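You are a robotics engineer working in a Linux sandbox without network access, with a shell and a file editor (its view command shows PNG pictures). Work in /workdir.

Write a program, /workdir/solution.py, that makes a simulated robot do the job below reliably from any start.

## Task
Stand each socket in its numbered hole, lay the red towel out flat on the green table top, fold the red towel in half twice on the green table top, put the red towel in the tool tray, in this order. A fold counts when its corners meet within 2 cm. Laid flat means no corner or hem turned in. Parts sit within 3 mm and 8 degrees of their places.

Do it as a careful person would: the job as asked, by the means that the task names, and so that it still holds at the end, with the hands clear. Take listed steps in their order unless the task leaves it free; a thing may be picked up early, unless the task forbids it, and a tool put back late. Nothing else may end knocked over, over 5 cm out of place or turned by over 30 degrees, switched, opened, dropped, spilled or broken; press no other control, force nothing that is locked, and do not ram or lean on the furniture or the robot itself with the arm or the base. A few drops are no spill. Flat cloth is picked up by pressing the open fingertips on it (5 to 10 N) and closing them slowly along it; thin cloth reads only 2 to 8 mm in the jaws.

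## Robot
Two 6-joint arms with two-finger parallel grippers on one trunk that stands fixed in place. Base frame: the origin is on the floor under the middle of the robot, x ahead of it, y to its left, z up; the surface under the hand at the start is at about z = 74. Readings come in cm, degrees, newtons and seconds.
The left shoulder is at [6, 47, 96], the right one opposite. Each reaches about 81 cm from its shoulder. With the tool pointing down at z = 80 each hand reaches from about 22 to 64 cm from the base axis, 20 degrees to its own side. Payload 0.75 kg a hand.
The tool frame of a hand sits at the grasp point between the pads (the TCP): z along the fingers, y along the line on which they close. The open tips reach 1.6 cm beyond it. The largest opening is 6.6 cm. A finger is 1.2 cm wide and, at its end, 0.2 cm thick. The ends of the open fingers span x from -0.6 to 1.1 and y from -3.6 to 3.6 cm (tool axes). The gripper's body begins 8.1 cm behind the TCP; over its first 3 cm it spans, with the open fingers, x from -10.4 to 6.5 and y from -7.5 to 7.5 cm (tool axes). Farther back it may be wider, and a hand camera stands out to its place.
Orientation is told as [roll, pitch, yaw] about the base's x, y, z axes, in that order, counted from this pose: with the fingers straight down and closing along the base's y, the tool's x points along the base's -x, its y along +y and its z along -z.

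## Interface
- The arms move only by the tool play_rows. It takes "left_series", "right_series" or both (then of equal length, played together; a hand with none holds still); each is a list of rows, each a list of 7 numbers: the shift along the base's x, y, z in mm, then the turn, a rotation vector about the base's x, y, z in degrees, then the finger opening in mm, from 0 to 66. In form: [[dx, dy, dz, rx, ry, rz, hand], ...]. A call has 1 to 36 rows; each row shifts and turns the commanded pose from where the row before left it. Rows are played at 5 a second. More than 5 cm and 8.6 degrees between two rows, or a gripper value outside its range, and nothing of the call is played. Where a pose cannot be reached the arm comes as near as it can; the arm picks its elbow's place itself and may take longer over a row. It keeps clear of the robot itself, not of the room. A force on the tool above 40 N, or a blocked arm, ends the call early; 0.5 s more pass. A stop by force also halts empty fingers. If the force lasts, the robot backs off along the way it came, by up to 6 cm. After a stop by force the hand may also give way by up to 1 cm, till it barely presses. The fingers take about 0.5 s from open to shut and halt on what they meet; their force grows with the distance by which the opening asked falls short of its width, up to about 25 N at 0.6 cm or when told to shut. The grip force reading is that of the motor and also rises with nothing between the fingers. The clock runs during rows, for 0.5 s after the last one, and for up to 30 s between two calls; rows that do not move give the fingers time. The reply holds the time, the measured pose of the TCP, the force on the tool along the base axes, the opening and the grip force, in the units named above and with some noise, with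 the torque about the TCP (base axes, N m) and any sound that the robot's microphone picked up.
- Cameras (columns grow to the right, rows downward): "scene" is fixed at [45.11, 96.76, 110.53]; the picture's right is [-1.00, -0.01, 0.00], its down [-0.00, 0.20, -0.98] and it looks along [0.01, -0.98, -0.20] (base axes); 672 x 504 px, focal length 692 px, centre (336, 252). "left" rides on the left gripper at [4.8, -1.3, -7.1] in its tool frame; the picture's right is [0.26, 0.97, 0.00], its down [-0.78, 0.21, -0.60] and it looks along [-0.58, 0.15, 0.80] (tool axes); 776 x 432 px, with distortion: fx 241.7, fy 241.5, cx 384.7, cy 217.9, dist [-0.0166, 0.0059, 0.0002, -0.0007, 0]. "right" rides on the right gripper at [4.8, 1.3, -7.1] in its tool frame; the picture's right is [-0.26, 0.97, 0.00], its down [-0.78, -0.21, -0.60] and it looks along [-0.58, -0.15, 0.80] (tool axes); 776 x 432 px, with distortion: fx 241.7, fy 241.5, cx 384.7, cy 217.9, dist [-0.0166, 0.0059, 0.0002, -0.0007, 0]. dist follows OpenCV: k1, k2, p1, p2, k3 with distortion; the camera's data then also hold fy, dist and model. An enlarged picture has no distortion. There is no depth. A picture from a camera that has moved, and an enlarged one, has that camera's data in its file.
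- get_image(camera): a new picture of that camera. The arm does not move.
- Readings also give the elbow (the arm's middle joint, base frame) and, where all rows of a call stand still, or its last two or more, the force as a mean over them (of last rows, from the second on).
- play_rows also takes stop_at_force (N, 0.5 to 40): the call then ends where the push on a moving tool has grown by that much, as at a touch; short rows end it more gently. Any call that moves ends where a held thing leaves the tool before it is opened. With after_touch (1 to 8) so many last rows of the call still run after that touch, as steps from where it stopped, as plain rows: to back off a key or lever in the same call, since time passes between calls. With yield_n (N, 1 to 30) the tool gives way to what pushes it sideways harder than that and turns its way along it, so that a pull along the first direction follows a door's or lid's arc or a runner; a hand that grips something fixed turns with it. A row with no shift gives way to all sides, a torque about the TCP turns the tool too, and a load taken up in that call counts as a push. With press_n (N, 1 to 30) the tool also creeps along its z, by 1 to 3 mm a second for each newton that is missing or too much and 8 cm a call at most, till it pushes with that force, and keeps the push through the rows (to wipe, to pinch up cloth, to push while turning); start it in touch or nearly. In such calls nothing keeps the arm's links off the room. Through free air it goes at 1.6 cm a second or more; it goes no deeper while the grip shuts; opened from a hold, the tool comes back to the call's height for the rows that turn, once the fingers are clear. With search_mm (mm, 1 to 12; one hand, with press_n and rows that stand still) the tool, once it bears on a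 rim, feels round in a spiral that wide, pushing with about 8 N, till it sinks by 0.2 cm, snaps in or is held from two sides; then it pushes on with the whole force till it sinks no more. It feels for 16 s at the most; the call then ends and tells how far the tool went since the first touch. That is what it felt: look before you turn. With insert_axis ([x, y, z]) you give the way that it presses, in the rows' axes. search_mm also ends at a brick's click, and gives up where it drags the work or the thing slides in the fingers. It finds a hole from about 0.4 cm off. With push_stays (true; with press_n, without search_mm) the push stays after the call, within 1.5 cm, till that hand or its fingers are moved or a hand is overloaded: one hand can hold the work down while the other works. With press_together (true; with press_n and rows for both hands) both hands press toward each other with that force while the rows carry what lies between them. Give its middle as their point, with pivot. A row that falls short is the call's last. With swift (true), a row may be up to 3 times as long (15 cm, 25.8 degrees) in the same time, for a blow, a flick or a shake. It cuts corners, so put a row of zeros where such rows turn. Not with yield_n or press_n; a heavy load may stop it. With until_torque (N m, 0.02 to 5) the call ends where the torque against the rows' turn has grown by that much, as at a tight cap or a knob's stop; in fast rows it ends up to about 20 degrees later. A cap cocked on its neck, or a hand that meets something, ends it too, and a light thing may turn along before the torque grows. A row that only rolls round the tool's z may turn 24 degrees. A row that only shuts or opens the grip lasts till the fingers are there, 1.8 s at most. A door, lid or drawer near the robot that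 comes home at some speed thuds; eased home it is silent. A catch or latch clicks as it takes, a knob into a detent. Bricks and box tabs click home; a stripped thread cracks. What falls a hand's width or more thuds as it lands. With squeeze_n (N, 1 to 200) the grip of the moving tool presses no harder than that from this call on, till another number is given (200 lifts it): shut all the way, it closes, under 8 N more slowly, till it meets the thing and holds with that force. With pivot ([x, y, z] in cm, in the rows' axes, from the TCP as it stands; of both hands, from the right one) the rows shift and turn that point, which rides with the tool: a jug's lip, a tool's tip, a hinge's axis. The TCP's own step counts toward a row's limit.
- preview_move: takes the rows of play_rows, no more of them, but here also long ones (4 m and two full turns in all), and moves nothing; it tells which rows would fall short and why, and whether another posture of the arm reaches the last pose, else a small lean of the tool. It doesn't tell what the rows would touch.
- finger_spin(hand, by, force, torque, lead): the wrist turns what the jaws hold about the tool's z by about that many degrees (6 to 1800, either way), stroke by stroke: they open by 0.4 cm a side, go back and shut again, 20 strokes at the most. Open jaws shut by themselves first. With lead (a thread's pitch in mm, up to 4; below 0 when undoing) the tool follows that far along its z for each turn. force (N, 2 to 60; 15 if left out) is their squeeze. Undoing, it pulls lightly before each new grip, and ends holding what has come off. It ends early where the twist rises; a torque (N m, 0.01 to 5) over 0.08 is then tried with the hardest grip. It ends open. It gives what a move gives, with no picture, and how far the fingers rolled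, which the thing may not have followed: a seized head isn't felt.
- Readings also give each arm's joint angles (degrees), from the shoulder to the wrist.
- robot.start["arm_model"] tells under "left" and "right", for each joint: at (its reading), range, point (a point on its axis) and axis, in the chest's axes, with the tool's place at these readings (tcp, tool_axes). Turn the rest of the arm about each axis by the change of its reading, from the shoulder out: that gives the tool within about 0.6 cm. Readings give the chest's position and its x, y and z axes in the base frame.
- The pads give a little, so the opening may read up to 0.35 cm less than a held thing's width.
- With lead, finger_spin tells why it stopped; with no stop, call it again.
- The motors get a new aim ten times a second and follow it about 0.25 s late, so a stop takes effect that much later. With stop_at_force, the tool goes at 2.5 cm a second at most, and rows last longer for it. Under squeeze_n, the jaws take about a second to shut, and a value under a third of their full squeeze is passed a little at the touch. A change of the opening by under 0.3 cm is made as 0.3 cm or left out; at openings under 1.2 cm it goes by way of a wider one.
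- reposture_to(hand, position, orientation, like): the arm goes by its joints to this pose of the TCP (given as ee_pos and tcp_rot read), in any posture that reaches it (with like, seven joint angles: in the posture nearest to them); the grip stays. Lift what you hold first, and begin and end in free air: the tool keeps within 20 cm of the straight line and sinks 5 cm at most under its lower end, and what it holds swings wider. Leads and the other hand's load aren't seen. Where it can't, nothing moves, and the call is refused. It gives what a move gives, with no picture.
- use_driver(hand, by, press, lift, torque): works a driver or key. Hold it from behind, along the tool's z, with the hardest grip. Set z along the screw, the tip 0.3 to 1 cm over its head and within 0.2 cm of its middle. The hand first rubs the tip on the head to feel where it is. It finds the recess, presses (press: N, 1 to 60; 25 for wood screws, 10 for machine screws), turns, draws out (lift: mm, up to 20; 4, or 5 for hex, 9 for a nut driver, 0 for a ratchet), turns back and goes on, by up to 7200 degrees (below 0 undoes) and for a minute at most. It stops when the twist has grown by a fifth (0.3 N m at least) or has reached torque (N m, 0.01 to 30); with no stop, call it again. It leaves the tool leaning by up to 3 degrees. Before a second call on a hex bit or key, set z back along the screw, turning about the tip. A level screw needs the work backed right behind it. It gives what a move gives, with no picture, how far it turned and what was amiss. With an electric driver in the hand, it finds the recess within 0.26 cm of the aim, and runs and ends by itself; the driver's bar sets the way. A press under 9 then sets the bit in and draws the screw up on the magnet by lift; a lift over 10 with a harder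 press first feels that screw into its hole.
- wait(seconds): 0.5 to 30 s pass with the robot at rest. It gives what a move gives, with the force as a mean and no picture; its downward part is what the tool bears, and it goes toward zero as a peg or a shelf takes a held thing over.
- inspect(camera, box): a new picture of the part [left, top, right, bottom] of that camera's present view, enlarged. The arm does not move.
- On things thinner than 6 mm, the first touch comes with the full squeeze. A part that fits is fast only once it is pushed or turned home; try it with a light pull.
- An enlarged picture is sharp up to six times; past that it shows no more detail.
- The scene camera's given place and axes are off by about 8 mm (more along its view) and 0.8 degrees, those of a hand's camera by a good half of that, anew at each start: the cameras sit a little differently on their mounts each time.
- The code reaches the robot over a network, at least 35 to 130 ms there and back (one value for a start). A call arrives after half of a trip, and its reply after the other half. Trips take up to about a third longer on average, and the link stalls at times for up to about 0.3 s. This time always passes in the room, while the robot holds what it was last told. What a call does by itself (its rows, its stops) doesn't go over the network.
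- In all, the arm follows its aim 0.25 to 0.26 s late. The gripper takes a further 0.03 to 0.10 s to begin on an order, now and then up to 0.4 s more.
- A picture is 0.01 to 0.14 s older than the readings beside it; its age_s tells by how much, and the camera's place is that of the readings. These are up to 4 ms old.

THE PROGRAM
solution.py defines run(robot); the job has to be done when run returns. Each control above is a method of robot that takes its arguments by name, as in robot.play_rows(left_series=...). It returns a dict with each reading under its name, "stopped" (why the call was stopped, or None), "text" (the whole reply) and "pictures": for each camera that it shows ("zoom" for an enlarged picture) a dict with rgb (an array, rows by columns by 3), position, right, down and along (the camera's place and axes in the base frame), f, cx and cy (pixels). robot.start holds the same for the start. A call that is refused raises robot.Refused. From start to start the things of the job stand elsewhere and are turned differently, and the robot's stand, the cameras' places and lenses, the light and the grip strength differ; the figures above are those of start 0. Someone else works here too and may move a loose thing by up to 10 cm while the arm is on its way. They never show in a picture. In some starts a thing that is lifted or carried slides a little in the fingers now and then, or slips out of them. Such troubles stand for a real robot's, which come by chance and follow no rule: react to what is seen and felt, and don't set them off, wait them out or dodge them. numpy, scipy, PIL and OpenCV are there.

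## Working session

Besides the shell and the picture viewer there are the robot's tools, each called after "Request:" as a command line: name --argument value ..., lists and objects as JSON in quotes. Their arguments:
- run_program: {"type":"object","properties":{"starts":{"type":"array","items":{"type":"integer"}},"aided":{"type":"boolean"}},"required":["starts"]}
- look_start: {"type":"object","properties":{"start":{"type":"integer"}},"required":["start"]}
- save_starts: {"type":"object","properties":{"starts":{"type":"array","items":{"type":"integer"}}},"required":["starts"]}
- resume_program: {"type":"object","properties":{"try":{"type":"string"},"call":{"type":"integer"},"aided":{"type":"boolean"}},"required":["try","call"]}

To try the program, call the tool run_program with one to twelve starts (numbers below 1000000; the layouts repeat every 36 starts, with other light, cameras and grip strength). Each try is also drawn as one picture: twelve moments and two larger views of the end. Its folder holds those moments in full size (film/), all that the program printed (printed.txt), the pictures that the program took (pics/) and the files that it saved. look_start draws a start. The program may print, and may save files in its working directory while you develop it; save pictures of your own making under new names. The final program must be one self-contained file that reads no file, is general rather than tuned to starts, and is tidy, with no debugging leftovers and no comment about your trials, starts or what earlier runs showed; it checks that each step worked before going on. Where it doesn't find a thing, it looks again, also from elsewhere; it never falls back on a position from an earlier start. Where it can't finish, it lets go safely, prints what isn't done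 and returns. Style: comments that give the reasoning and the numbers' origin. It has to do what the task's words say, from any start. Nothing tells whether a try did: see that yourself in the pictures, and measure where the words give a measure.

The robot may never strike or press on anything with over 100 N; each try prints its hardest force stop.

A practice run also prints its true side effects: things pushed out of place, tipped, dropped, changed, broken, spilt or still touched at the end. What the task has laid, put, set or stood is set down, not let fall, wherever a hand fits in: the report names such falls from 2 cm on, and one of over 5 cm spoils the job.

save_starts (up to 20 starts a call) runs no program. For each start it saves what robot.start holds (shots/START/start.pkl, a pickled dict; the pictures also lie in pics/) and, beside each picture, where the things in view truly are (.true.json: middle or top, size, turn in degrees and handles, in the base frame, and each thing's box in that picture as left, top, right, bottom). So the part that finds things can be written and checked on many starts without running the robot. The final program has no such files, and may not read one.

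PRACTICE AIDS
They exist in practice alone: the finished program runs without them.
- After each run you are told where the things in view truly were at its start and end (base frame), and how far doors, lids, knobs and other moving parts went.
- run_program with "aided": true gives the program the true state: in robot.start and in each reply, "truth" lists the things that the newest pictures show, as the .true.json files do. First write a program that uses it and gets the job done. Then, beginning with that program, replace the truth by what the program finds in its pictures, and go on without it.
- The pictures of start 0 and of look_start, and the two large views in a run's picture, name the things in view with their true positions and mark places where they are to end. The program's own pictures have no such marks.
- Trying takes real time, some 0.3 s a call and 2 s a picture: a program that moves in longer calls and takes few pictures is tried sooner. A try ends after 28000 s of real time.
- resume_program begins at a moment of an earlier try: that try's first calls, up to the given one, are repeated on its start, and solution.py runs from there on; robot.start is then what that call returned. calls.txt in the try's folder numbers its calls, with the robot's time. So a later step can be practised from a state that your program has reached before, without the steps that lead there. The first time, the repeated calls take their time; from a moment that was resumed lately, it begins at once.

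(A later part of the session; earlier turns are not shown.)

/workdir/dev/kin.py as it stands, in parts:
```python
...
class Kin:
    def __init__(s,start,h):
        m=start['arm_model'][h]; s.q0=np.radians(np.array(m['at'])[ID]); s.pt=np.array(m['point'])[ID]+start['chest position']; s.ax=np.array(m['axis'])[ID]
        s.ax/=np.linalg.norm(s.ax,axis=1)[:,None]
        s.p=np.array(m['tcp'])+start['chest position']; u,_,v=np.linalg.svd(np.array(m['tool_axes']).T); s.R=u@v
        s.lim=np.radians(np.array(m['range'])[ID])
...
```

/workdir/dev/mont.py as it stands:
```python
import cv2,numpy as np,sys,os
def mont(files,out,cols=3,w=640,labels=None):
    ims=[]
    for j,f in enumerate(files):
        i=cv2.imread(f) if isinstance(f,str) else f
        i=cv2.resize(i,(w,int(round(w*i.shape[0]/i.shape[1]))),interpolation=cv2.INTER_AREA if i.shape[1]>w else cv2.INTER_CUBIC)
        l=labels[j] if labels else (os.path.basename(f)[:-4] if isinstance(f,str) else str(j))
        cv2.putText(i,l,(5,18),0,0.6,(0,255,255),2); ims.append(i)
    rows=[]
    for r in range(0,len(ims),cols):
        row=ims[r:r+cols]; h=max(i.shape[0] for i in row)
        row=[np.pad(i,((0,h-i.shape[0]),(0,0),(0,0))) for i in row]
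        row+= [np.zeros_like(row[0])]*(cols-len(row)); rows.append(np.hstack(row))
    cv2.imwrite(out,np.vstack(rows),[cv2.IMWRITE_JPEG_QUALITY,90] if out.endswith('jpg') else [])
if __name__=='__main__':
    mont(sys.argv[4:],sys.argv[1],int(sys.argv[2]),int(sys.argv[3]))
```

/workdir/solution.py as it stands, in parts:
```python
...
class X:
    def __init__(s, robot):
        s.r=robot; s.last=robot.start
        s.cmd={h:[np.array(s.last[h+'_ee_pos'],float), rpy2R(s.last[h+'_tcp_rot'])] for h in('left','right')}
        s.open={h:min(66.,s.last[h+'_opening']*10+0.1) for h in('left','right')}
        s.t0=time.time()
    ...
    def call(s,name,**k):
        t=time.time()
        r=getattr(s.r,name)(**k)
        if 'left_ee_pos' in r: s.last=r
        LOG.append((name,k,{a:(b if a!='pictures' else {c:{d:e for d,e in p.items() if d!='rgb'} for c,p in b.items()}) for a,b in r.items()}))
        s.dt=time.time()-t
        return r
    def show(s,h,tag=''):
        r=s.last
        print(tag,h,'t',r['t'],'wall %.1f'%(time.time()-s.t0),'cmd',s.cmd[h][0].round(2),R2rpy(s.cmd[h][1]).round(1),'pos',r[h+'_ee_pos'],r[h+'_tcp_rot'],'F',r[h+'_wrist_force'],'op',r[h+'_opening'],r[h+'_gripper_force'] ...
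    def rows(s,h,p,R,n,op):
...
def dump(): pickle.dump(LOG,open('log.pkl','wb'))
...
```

```bash
cd /workdir && python3 - <<'E'
import sys; sys.path.insert(0,'dev')
from mont import mont
mont([f'shots/{s}/pics/000_right.png' for s in range(12,36)],'v/a.jpg',4,440,[str(s) for s in range(12,36)])
E
cd runs/006_start23/pics; python3 /workdir/dev/mont.py /workdir/v/b.jpg 2 776 $(ls *right.png | sed -n '2p;4p;5p;8p')
```

```text
(no output)
```

View /workdir/v/a.jpg

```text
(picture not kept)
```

View /workdir/v/b.jpg

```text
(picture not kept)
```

```bash
cd /workdir/dev
cat > p1_core.py <<'E'
"""Sockets into their block; then the towel: laid flat, folded twice and put in the tray.

Lengths are in cm in the base frame and angles in radians, unless a name says otherwise.
"""
import itertools

import cv2
import numpy as np
from scipy import ndimage, optimize
from scipy.spatial.transform import Rotation

TABLE = 74.0                  # height of the table top (robot description)
UP = np.array([0.0, 0.0, 1.0])
DEG = np.pi / 180
FULL_OPEN = 6.6               # largest opening of the jaws
TIP = 1.6                     # the fingertips reach this far beyond the TCP


class Trouble(Exception):
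    """A step cannot be done; the message says which."""


# ---------------------------------------------------------------------------- geometry

def turn(vector):
    """Rotation matrix of a rotation vector."""
    return cv2.Rodrigues(np.asarray(vector, float))[0]


def turn_of(matrix):
    """Rotation vector of a rotation matrix."""
    return Rotation.from_matrix(matrix).as_rotvec()


def about_y(angle):
    c, s = np.cos(angle), np.sin(angle)
    return np.array([[c, 0, s], [0, 1, 0], [-s, 0, c]])


def about_z(angle):
    c, s = np.cos(angle), np.sin(angle)
    return np.array([[c, -s, 0], [s, c, 0], [0, 0, 1]])


def hand_axes(heading, tilt=0.0):
    """Tool axes with level jaws, the fingers leaning from straight down by tilt toward heading."""
    return about_z(heading) @ about_y(np.pi - tilt)


def wrap(angle):
    return (angle + np.pi) % (2 * np.pi) - np.pi


def norm(vector):
    return np.linalg.norm(vector, axis=-1)


def unit(vector):
    return vector / np.maximum(norm(vector), 1e-9)[..., None]


def direction(angle):
    return np.array([np.cos(angle), np.sin(angle)])


def bearing(vector):
    return np.arctan2(vector[1], vector[0])


def left_of(vector):
    return np.array([-vector[1], vector[0]])


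def at_height(points, z):
    """Points of the plan view (x, y), given the height z."""
    points = np.asarray(points, float)[..., :2]
    return np.concatenate([points, np.full(points.shape[:-1] + (1,), z)], -1)


def between(a, b, share):
    """The pose that lies this share of the way from pose a to pose b; a pose is (place, axes)."""
    return a[0] + share * (b[0] - a[0]), turn(share * turn_of(b[1] @ a[1].T)) @ a[1]


# ---------------------------------------------------------------------------- arms

# Link lengths and the crank in the upper arm, from the joint points of arm_model.
UPPER_ARM, FOREARM, HAND, CRANK = 30.585, 30.0, 19.97, 11.23 * DEG
MOVING_JOINTS = [0, 1, 3, 4, 5, 6]      # the third of the seven joints that are read is a dummy
# Half the dead band of each joint: a joint that turns back stands still until its aim has moved
# by twice this. Measured by stepping the tool to and fro and comparing aim and reading.
DEAD_BAND = np.array([0.12, 1.05, 0.5, 0.05, 0.28, 0.05]) * DEG


class Arm:
    """Kinematics of one arm. Its joint readings are off by constant angles, and its camera sits
    a little off its given place; calibrate() finds both, and all poses here are true ones."""

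    def __init__(self, name, start):
        model = start["arm_model"][name]
        self.name = name
        self.side = 1 if name == "left" else -1
        self.shoulder = np.array(model["point"][1]) + start["chest position"]
        self.range = np.array(model["range"])[MOVING_JOINTS] * DEG
        # The left arm counts its three rolling joints the other way round.
        self.signs = np.array([-self.side, 1, 1, -self.side, 1, -self.side])
        self.read = np.array(model["at"])[MOVING_JOINTS] * DEG * self.signs
        place, axes = self.forward(self.read)
        picture = start["pictures"][name]
        self.given_mount = (axes.T @ (picture["position"] - place), axes.T @ picture_axes(picture))
        self.errors = np.zeros(12)      # joint offsets, then shift and turn of the camera
        self.lead = np.zeros(6)         # how far each joint's aim is ahead of the joint
        self.asked = FULL_OPEN
        self.opening = start[name + "_opening"]
        self.force = np.zeros(3)

    def forward(self, q):
        upper, fore = q[1] + CRANK, q[1] + q[2]
        out = UPPER_ARM * np.sin(upper) + FOREARM * np.sin(fore)
        up = UPPER_ARM * np.cos(upper) + FOREARM * np.cos(fore)
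        axes = about_z(q[0]) @ about_y(fore) @ about_z(q[3]) @ about_y(q[4]) @ about_z(q[5])
        wrist = self.shoulder + [out * np.cos(q[0]), out * np.sin(q[0]), up]
        return wrist + HAND * axes[:, 2], axes

    def inverse(self, pose, near=None):
        """Joint angles with the elbow up; a pose out of reach gives a straight elbow."""
        place, axes = pose
        wrist = place - HAND * axes[:, 2] - self.shoulder
        span = norm(wrist)
        bend = np.arccos(np.clip((span ** 2 - UPPER_ARM ** 2 - FOREARM ** 2)
                                 / (2 * UPPER_ARM * FOREARM), -1, 1))
        upper = (np.arctan2(np.hypot(wrist[0], wrist[1]), wrist[2])
                 - np.arctan2(FOREARM * np.sin(bend), UPPER_ARM + FOREARM * np.cos(bend)))
        waist = bearing(wrist)
        m = (about_z(waist) @ about_y(upper + bend)).T @ axes
        q = np.array([waist, upper - CRANK, bend + CRANK, np.arctan2(m[1, 2], m[0, 2]),
                      np.arccos(np.clip(m[2, 2], -1, 1)), np.arctan2(m[2, 1], -m[2, 0])])
        if near is None:
            return q
        # The wrist has a second, flipped posture; an arm under way stays in the nearer one.
        flipped = q * [1, 1, 1, 1, -1, 1] + [0, 0, 0, np.pi, 0, np.pi]
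        return near + min(wrap(q - near), wrap(flipped - near), key=norm)

    def margin(self, pose):
        """The angle by which the joints stay inside their useful ranges at this pose. The elbow
        keeps 14 degrees off straight and the wrist 15, as small steps need large turns there."""
        q = self.inverse(pose) - self.errors[:6]
        low, high = self.range.T.copy()
        low[2], low[4] = CRANK + 14 * DEG, 15 * DEG
        low[3], high[3] = -100 * DEG, 100 * DEG
        return min((q - low).min(), (high - q).min()) - 2 * DEG

    def pose(self):
        return self.forward(self.read + self.errors[:6])

    def tip(self):
        place, axes = self.pose()
        return place + TIP * axes[:, 2]

    def camera(self, read, errors=None):
        errors = self.errors if errors is None else errors
        place, axes = self.forward(read + errors[:6])
        shift, mount = self.given_mount
        return place + axes @ (shift + errors[6:9]), axes @ turn(errors[9:]) @ mount

    def radial(self, point):
        """The heading from the shoulder to a point."""
        return bearing(np.asarray(point)[:2] - self.shoulder[:2])

    def take(self, reply, aim=None):
        """Note a reply's readings. aim: the joint angles last commanded, where they are known."""
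        name = self.name
        axes = Rotation.from_euler("xyz", reply[name + "_tcp_rot"], degrees=True).as_matrix()
        coarse = np.array(reply[name + "_joint angles"])[MOVING_JOINTS] * DEG * self.signs
        fine = self.inverse((np.array(reply[name + "_ee_pos"]), axes @ hand_axes(0)), coarse)
        # The pose is read more finely than the joints, but fixes them badly near a singularity.
        read = fine if np.abs(fine - coarse).max() < 0.4 * DEG else coarse
        aim = self.read + self.lead if aim is None else aim
        moved = read - self.read
        lead = np.clip(aim - read, -DEAD_BAND, DEAD_BAND)
        self.lead, self.read = lead, read
        self.opening = reply[name + "_opening"]
        self.force = np.array(reply[name + "_wrist_force"])

    def rows(self, poses):
        """Rows that lead through these poses, each joint's aim led across its dead band."""
        joints, lead, rows = self.read, self.lead, []
        before = self.forward(joints + lead)
        for pose in poses:
            goal = self.inverse(pose, joints + self.errors[:6]) - self.errors[:6]
            # A step of a twentieth of the band or more is worth taking up the band for.
            lead = np.clip(lead + 20 * (goal - joints), -DEAD_BAND, DEAD_BAND)
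            joints, after = goal, self.forward(goal + lead)
            step = np.r_[10 * (after[0] - before[0]), turn_of(after[1] @ before[1].T) / DEG]
            rows.append((step, joints + lead))
            before = after
        return rows


class Rig:
    """The robot: moves, grips and pictures, all in true poses."""

    def __init__(self, robot):
        self.robot = robot
        self.left, self.right = Arm("left", robot.start), Arm("right", robot.start)
        self.arms = (self.left, self.right)

    def play(self, rows, openings, **options):
        """Play rows ({arm: [(step, aim), ...]}) with an opening for each; True if none stopped."""
        count = len(next(iter(rows.values())))
        for first in range(0, count, 36):
            part = slice(first, first + 36)
            series = {arm.name + "_series": [[*map(float, step), 10 * float(opening)] for
                                             (step, _), opening in zip(rows[arm][part], openings[arm][part])]
                      for arm in rows}
            reply = self.robot.play_rows(**series, **options)
            for arm in self.arms:
                arm.take(reply, rows[arm][part][-1][1] if arm in rows else None)
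            for arm in rows:
                arm.asked = openings[arm][part][-1]
            if reply["stopped"] or any("out of reach" in key for key in reply):
                return False
        return True

    def move(self, paths, speed=16.0, openings=None, rest=0, **options):
        """Move arms together along their waypoints ({arm: [pose, ...]}, equally many), at up to
        speed (cm/s), easing in and out; then stand for rest rows."""
        paths = {arm: [arm.pose()] + list(path) for arm, path in paths.items()}
        # Legs are timed by the slower hand; 30 degrees a second stays inside a row's limit.
        legs = np.max([[max(norm(b[0] - a[0]) / speed, norm(turn_of(b[1] @ a[1].T)) / (30 * DEG))
                        for a, b in zip(path, path[1:])] for path in paths.values()], axis=0)
        marks = np.r_[0, np.cumsum(legs + 1e-6)]
        count = int(np.ceil(marks[-1] * 5))
        pace = np.ones(1) if count <= 1 else np.r_[0.5, np.ones(count - 1), 0.35]
        where = np.interp(np.cumsum(pace) / pace.sum() * marks[-1], marks, np.arange(len(marks)))
        where = np.r_[where, np.full(rest, where[-1])]
        legs = np.minimum(where.astype(int), len(marks) - 2)
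        rows = {arm: arm.rows([between(path[i], path[i + 1], w - i) for i, w in zip(legs, where)])
                for arm, path in paths.items()}
        rows = within_row_limits(rows)
        count = len(next(iter(rows.values())))
        openings = {arm: [(openings or {}).get(arm, arm.asked)] * count for arm in paths}
        return self.play(rows, openings, **options)

    def go(self, arm, *path, opening=None, **options):
        return self.move({arm: path}, openings=None if opening is None else {arm: opening}, **options)

    def settle(self, goals, within=0.15, tries=3):
        """Correct what friction left of the last move, until each TCP is at its goal."""
        for _ in range(tries):
            off = {arm: [goal] for arm, goal in goals.items() if norm(arm.pose()[0] - goal[0]) > within}
            if not off:
                return True
            self.move(off, speed=5)
        return all(norm(arm.pose()[0] - goal[0]) <= 2 * within for arm, goal in goals.items())

    def jaws(self, openings, **options):
        """Stand still and take the jaws through these openings ({arm: [cm, ...]})."""
        rows = {arm: [(np.zeros(6), arm.read + arm.lead)] * len(steps) for arm, steps in openings.items()}
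        return self.play(rows, openings, **options)

    def look(self, arm):
        return View(self.robot.get_image(camera=arm.name)["pictures"][arm.name], arm)


def within_row_limits(rows):
    """Split the rows that would pass the limit of 5 cm and 8.6 degrees."""
    split = {arm: [] for arm in rows}
    for group in zip(*rows.values()):
        parts = 1 + int(max(max(norm(step[:3]) / 49, norm(step[3:]) / 8.5) for step, _ in group))
        for arm, (step, aim) in zip(rows, group):
            split[arm] += [(step / parts, aim)] * parts
    return split


# ---------------------------------------------------------------------------- pictures

def picture_axes(picture):
    u, _, vt = np.linalg.svd(np.array([picture["right"], picture["down"], picture["along"]]).T)
    return u @ vt


class Plan:
    """A grid over the table, onto which pictures are redrawn as if seen from straight above.
    Rows run along x and columns along y."""

    def __init__(self, low, high, cell):
        self.low, self.cell = np.array(low, float), cell
        self.points = np.stack(np.meshgrid(np.arange(low[0], high[0], cell),
                                           np.arange(low[1], high[1], cell), indexing="ij"), -1)

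    @classmethod
    def around(cls, centre, radius, cell):
        return cls(np.asarray(centre)[:2] - radius, np.asarray(centre)[:2] + radius, cell)

    def place(self, row_column):
        return self.low + self.cell * np.asarray(row_column, float)

    def sample(self, image, points):
        index = (np.asarray(points)[..., :2] - self.low) / self.cell
        return ndimage.map_coordinates(image.astype(np.float32), np.moveaxis(index, -1, 0), order=1)


class View:
    """A hand camera's picture. It keeps the joint readings, so its pose follows the calibration."""

    def __init__(self, picture, arm):
        self.arm, self.rgb, self.opening = arm, picture["rgb"], arm.opening
        self.focal = np.array([picture["f"], picture.get("fy", picture["f"])])
        self.centre = np.array([picture["cx"], picture["cy"]])
        self.dist = np.array(picture.get("dist", np.zeros(5)), float)
        shift, mount = arm.given_mount
        axes = picture_axes(picture) @ mount.T
        self.read = arm.inverse((picture["position"] - axes @ shift, axes), arm.read)

    def pose(self):
        return self.arm.camera(self.read)

    def pixels(self, points):
        """Where points appear; those behind the camera are put far outside the picture."""
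        place, axes = self.pose()
        local = (points - place) @ axes
        depth = np.maximum(local[..., 2], 1e-3)
        x, y = local[..., 0] / depth, local[..., 1] / depth
        r2 = np.minimum(x * x + y * y, 6)
        k1, k2, p1, p2, k3 = self.dist
        gain = 1 + r2 * (k1 + r2 * (k2 + r2 * k3))
        bent = np.stack([x * gain + 2 * p1 * x * y + p2 * (r2 + 2 * x * x),
                         y * gain + 2 * p2 * x * y + p1 * (r2 + 2 * y * y)], -1)
        return np.where(local[..., 2:] > 0.5, bent * self.focal + self.centre, -1e4)

    def sights(self, pixels):
        """Lines of sight through pixels, in the camera's axes, with depth 1."""
        matrix = np.array([[self.focal[0], 0, self.centre[0]], [0, self.focal[1], self.centre[1]], [0, 0, 1]])
        flat = cv2.undistortPoints(np.array(pixels, float).reshape(-1, 1, 2), matrix, self.dist)
        return at_height(flat.reshape(-1, 2), 1.0)

    def from_above(self, plan, z, image=None):
        """The picture (or an image of its size) redrawn on the level z."""
        pixels = self.pixels(at_height(plan.points, z)).astype(np.float32)
        return cv2.remap(self.rgb if image is None else image, pixels, None, cv2.INTER_LINEAR)

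    def colours(self):
        """Hue in degrees (-180 to 180, red at 0), saturation and brightness (0 to 1)."""
        smooth = cv2.GaussianBlur(self.rgb, (0, 0), 0.8).astype(np.float32) / 255
        hue, saturation, value = cv2.split(cv2.cvtColor(smooth, cv2.COLOR_RGB2HSV))
        return np.where(hue > 180, hue - 360, hue), saturation, value

    def green(self):
        hue, saturation, value = self.colours()
        return ((hue > 75) | (hue < -175)) & (saturation > 0.16) & (value > 0.07)


def disc(radius):
    size = 2 * int(round(radius)) + 1
    return cv2.getStructuringElement(cv2.MORPH_ELLIPSE, (size, size))


# ---------------------------------------------------------------------------- calibration

def table_marks(view):
    """Stains of the table top in a view: their places, lines of sight and SIFT descriptors."""
    camera = view.pose()[0]
    # Beyond 2.4 times the camera's height (25 degrees above the table) the stains smear.
    reach = min(2.4 * (camera[2] - TABLE), 50)
    plan = Plan.around(camera, reach, 0.15)
    green = view.from_above(plan, TABLE, view.green().astype(np.uint8))
    green = cv2.morphologyEx(green, cv2.MORPH_CLOSE, disc(3)) & (norm(plan.points - camera[:2]) < reach)
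    green = cv2.erode(green, disc(4))
    weight = green.astype(np.float32)
    light = np.log(view.from_above(plan, TABLE)[..., 1].astype(np.float32) + 5)
    # Taking out the local mean takes out shadows and the exposure.
    light -= cv2.blur(light * weight, (35, 35)) / (cv2.blur(weight, (35, 35)) + 1e-3)
    image = np.clip(128 + 400 * light * weight, 0, 255).astype(np.uint8)
    keys, descriptors = cv2.SIFT_create(1200, contrastThreshold=0.02).detectAndCompute(image, green)
    if len(keys) < 12:
        return None
    places = plan.place([key.pt[::-1] for key in keys])
    return places, view.sights(view.pixels(at_height(places, TABLE))), descriptors


def shared_marks(a, b):
    """Lines of sight of up to 60 stains that two views both show."""
    pairs = np.array([(m.queryIdx, m.trainIdx) for m, n in cv2.BFMatcher().knnMatch(a[2], b[2], k=2)
                      if m.distance < 0.8 * n.distance]).reshape(-1, 2)
    # 6 degrees of error in both views part a stain's two places by less than 14 cm.
    pairs = pairs[norm(a[0][pairs[:, 0]] - b[0][pairs[:, 1]]) < 14]
    if len(pairs) < 12:
        return None
    _, good = cv2.findHomography(a[0][pairs[:, 0]], b[0][pairs[:, 1]], cv2.RANSAC, 0.25)
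    if good is None or good.sum() < 12:
        return None
    pairs = pairs[good.ravel() > 0]
    pairs = pairs[np.linspace(0, len(pairs) - 1, min(60, len(pairs))).astype(int)]
    return a[1][pairs[:, 0]], b[1][pairs[:, 1]]


class Calibration:
    """Finds both arms' errors: with the right ones, every stain of the table top lies at one and
    the same place in all pictures that show it."""

    # Expected sizes of the errors, from the robot description: joints, camera shift, camera turn.
    SPREAD = np.tile([3 * DEG] * 6 + [0.6] * 3 + [0.5 * DEG] * 3, 2)

    def __init__(self, rig):
        self.arms, self.views, self.marks, self.links = rig.arms, [], [], []
        self.doubt = np.diag(self.SPREAD ** 2)

    def add(self, view):
        marks = table_marks(view)
        if marks is None:
            return
        for other, known in enumerate(self.marks):
            shared = shared_marks(marks, known)
            if shared is not None:
                self.links.append((len(self.views), other, *shared))
        self.views.append(view)
        self.marks.append(marks)

    def misfit(self, errors):
        """In pixels, how far each stain seen in one view falls from where the other view has it."""
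        own = dict(zip(self.arms, errors.reshape(2, 12)))
        poses = [view.arm.camera(view.read, own[view.arm]) for view in self.views]
        misses = []
        for i, j, a, b in self.links:
            for (p, axes), (q, other_axes), here, there in ((poses[i], poses[j], a, b), (poses[j], poses[i], b, a)):
                rays = here @ axes.T
                local = (p + rays * (TABLE - p[2]) / rays[:, 2:] - q) @ other_axes
                misses.append(local[:, :2] / local[:, 2:] - there[:, :2])
        return np.concatenate(misses) * self.views[0].focal[0]

    def solve(self):
        """Gauss-Newton steps that trust large misses less and less; gives the median miss."""
        if not self.links:
            return np.inf
        errors = np.concatenate([arm.errors for arm in self.arms])
        for _ in range(10):
            miss = self.misfit(errors)
            scale = max(1.0, 2 * np.median(norm(miss)))
            weight = np.repeat(1 / (1 + (norm(miss) / scale) ** 2), 2)
            slopes = np.array([(self.misfit(errors + step) - miss).ravel() / 1e-3
                               for step in np.diag(1e-3 * self.SPREAD)])
            normal = (slopes * weight) @ slopes.T + np.eye(24)
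            step = np.linalg.solve(normal, slopes @ (weight * miss.ravel()) + errors / self.SPREAD)
            errors = errors - step * self.SPREAD
            if np.abs(step).max() < 0.01:
                break
        for arm, own in zip(self.arms, errors.reshape(2, 12)):
            arm.errors = own
        self.doubt = np.linalg.inv(normal) * np.outer(self.SPREAD, self.SPREAD)
        return np.median(norm(self.misfit(errors)))
E
cat > devlib.py <<'E'
import pickle, numpy as np, cv2, json, glob, os
def loadpic(f):
    d=json.load(open(f[:-4]+'.json')); d={k:(np.array(v,float) if isinstance(v,list) else v) for k,v in d.items()}
    d['rgb']=cv2.imread(f)[:,:,::-1].copy(); return d
def start(s): return pickle.load(open(f'/workdir/shots/{s}/start.pkl','rb'))
class Fake:
    def __init__(s,st): s.start=st
def true(s):
    th={}
    for c in ('scene','right','left'):
        for t in json.load(open(f'/workdir/shots/{s%36}/pics/000_{c}.true.json'))['things']: th[t['name']]=t
    return th
E
cat > t_cal.py <<'E'
from p1_core import *
from devlib import *
import time
np.set_printoptions(precision=2,suppress=True,linewidth=200)
for s in (23,10):
    rig=Rig(Fake(start(s))); st=rig.robot.start
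    for a in rig.arms: print(a.forward(a.read)[0]-st[a.name+'_ee_pos'], a.given_mount[0])
    L=pickle.load(open(f'/workdir/runs/006_start{s}/log.pkl','rb')); fs=sorted(f for f in glob.glob(f'/workdir/runs/006_start{s}/pics/*t.png') if '/000' not in f)
    V=[]
    for n,a,r in L:
        if n=='get_image': V.append(View(loadpic(fs[len(V)]),getattr(rig,a['camera'])))
        else:
            for arm in rig.arms: arm.take(r)
    ref=None
    for sub in (range(0,39),[0,2,4,9,11,12,13,25,26,27,28,29],[1,3,10,14,15,16,30,31,32,33],[0,3,6,17,18,19,20,34,35,36,37,38]):
        for a in rig.arms: a.errors=np.zeros(12)
        t=time.time(); c=Calibration(rig)
        for i in sub: c.add(V[i])
        t1=time.time(); m=c.solve(); 
        P=np.array([v.arm.forward(v.read+v.arm.errors[:6])[0] for v in V]); C=np.array([v.pose()[0] for v in V])
        if ref is None: ref=P,C
        print(s,len(sub),'miss %.2f t %.1f %.1f'%(m,t1-t,time.time()-t1),'tcp dev',np.abs(P-ref[0]).max(0),'cam dev',np.abs(C-ref[1]).max(0),'tcp-cam',np.abs(P-C-ref[0]+ref[1]).max(0))
        if len(sub)>20:
            for a in rig.arms: print('   ',a.errors[:6]/DEG,a.errors[6:9],a.errors[9:]/DEG)
            pickle.dump([a.errors for a in rig.arms],open(f'err_{s}.pkl','wb'))
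E
python3 t_cal.py
```

```text
[-0.01  0.04  0.01] [ 4.79 -1.28 -7.08]
[-0.03  0.   -0.01] [ 4.79  1.17 -7.07]
23 39 miss 0.67 t 11.7 1.2 tcp dev [0. 0. 0.] cam dev [0. 0. 0.] tcp-cam [0. 0. 0.]
    [ 1.81 -0.05 -0.29 -5.12  1.22 -1.97] [-0.54  0.8   1.17] [-0.24 -0.24 -0.08]
    [-1.13 -0.23 -0.    2.75  1.34 -0.52] [ 0.03 -0.12  0.58] [-0.83 -0.39 -0.  ]
23 12 miss 0.58 t 2.5 0.1 tcp dev [0.05 0.08 0.11] cam dev [0.09 0.11 0.13] tcp-cam [0.06 0.06 0.08]
23 10 miss 0.64 t 1.8 0.1 tcp dev [0.21 0.36 0.23] cam dev [0.26 0.21 0.08] tcp-cam [0.15 0.21 0.2 ]
23 12 miss 0.63 t 2.1 0.2 tcp dev [0.16 0.11 0.07] cam dev [0.14 0.09 0.08] tcp-cam [0.1  0.08 0.04]
[0.01 0.01 0.01] [ 4.82 -1.27 -7.09]
[-0.01  0.01  0.01] [ 4.72  1.3  -7.07]
10 39 miss 0.42 t 10.5 1.5 tcp dev [0. 0. 0.] cam dev [0. 0. 0.] tcp-cam [0. 0. 0.]
    [ 0.07  0.22 -0.3   0.87  0.   -0.42] [ 0.07  0.44 -0.09] [-0.23 -0.39 -0.03]
    [ 0.48 -0.22  0.25 -0.41 -1.95  5.03] [ 0.37  0.1  -0.64] [0.57 0.12 0.15]
10 12 miss 0.39 t 2.3 0.1 tcp dev [0.03 0.04 0.02] cam dev [0.03 0.04 0.04] tcp-cam [0.02 0.03 0.03]
10 10 miss 0.39 t 1.8 0.1 tcp dev [0.11 0.18 0.08] cam dev [0.12 0.11 0.03] tcp-cam [0.08 0.09 0.07]
10 12 miss 0.39 t 2.2 0.2 tcp dev [0.05 0.03 0.04] cam dev [0.05 0.02 0.05] tcp-cam [0.02 0.02 0.03]
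```

```bash
cd /workdir; ls; ls dev runs; wc -l dev/*.py
```

```text
dev
pics
runs
shots
solution.py
start0
tab.py
v
dev:
ba.py
ba2.py
ba_10.pkl
ba_23.pkl
devlib.py
e1.py
e2.py
e3.py
err_10.pkl
err_23.pkl
fit.py
kin.py
lag.py
mont.py
p1_core.py
t_cal.py
x0.py

runs:
002_start1
004_start4
005_start4
006_start10
006_start23
   77 dev/ba.py
   51 dev/ba2.py
   12 dev/devlib.py
   22 dev/e1.py
   32 dev/e2.py
   24 dev/e3.py
   31 dev/fit.py
   38 dev/kin.py
   24 dev/lag.py
   16 dev/mont.py
  451 dev/p1_core.py
   25 dev/t_cal.py
   50 dev/x0.py
  853 total
```

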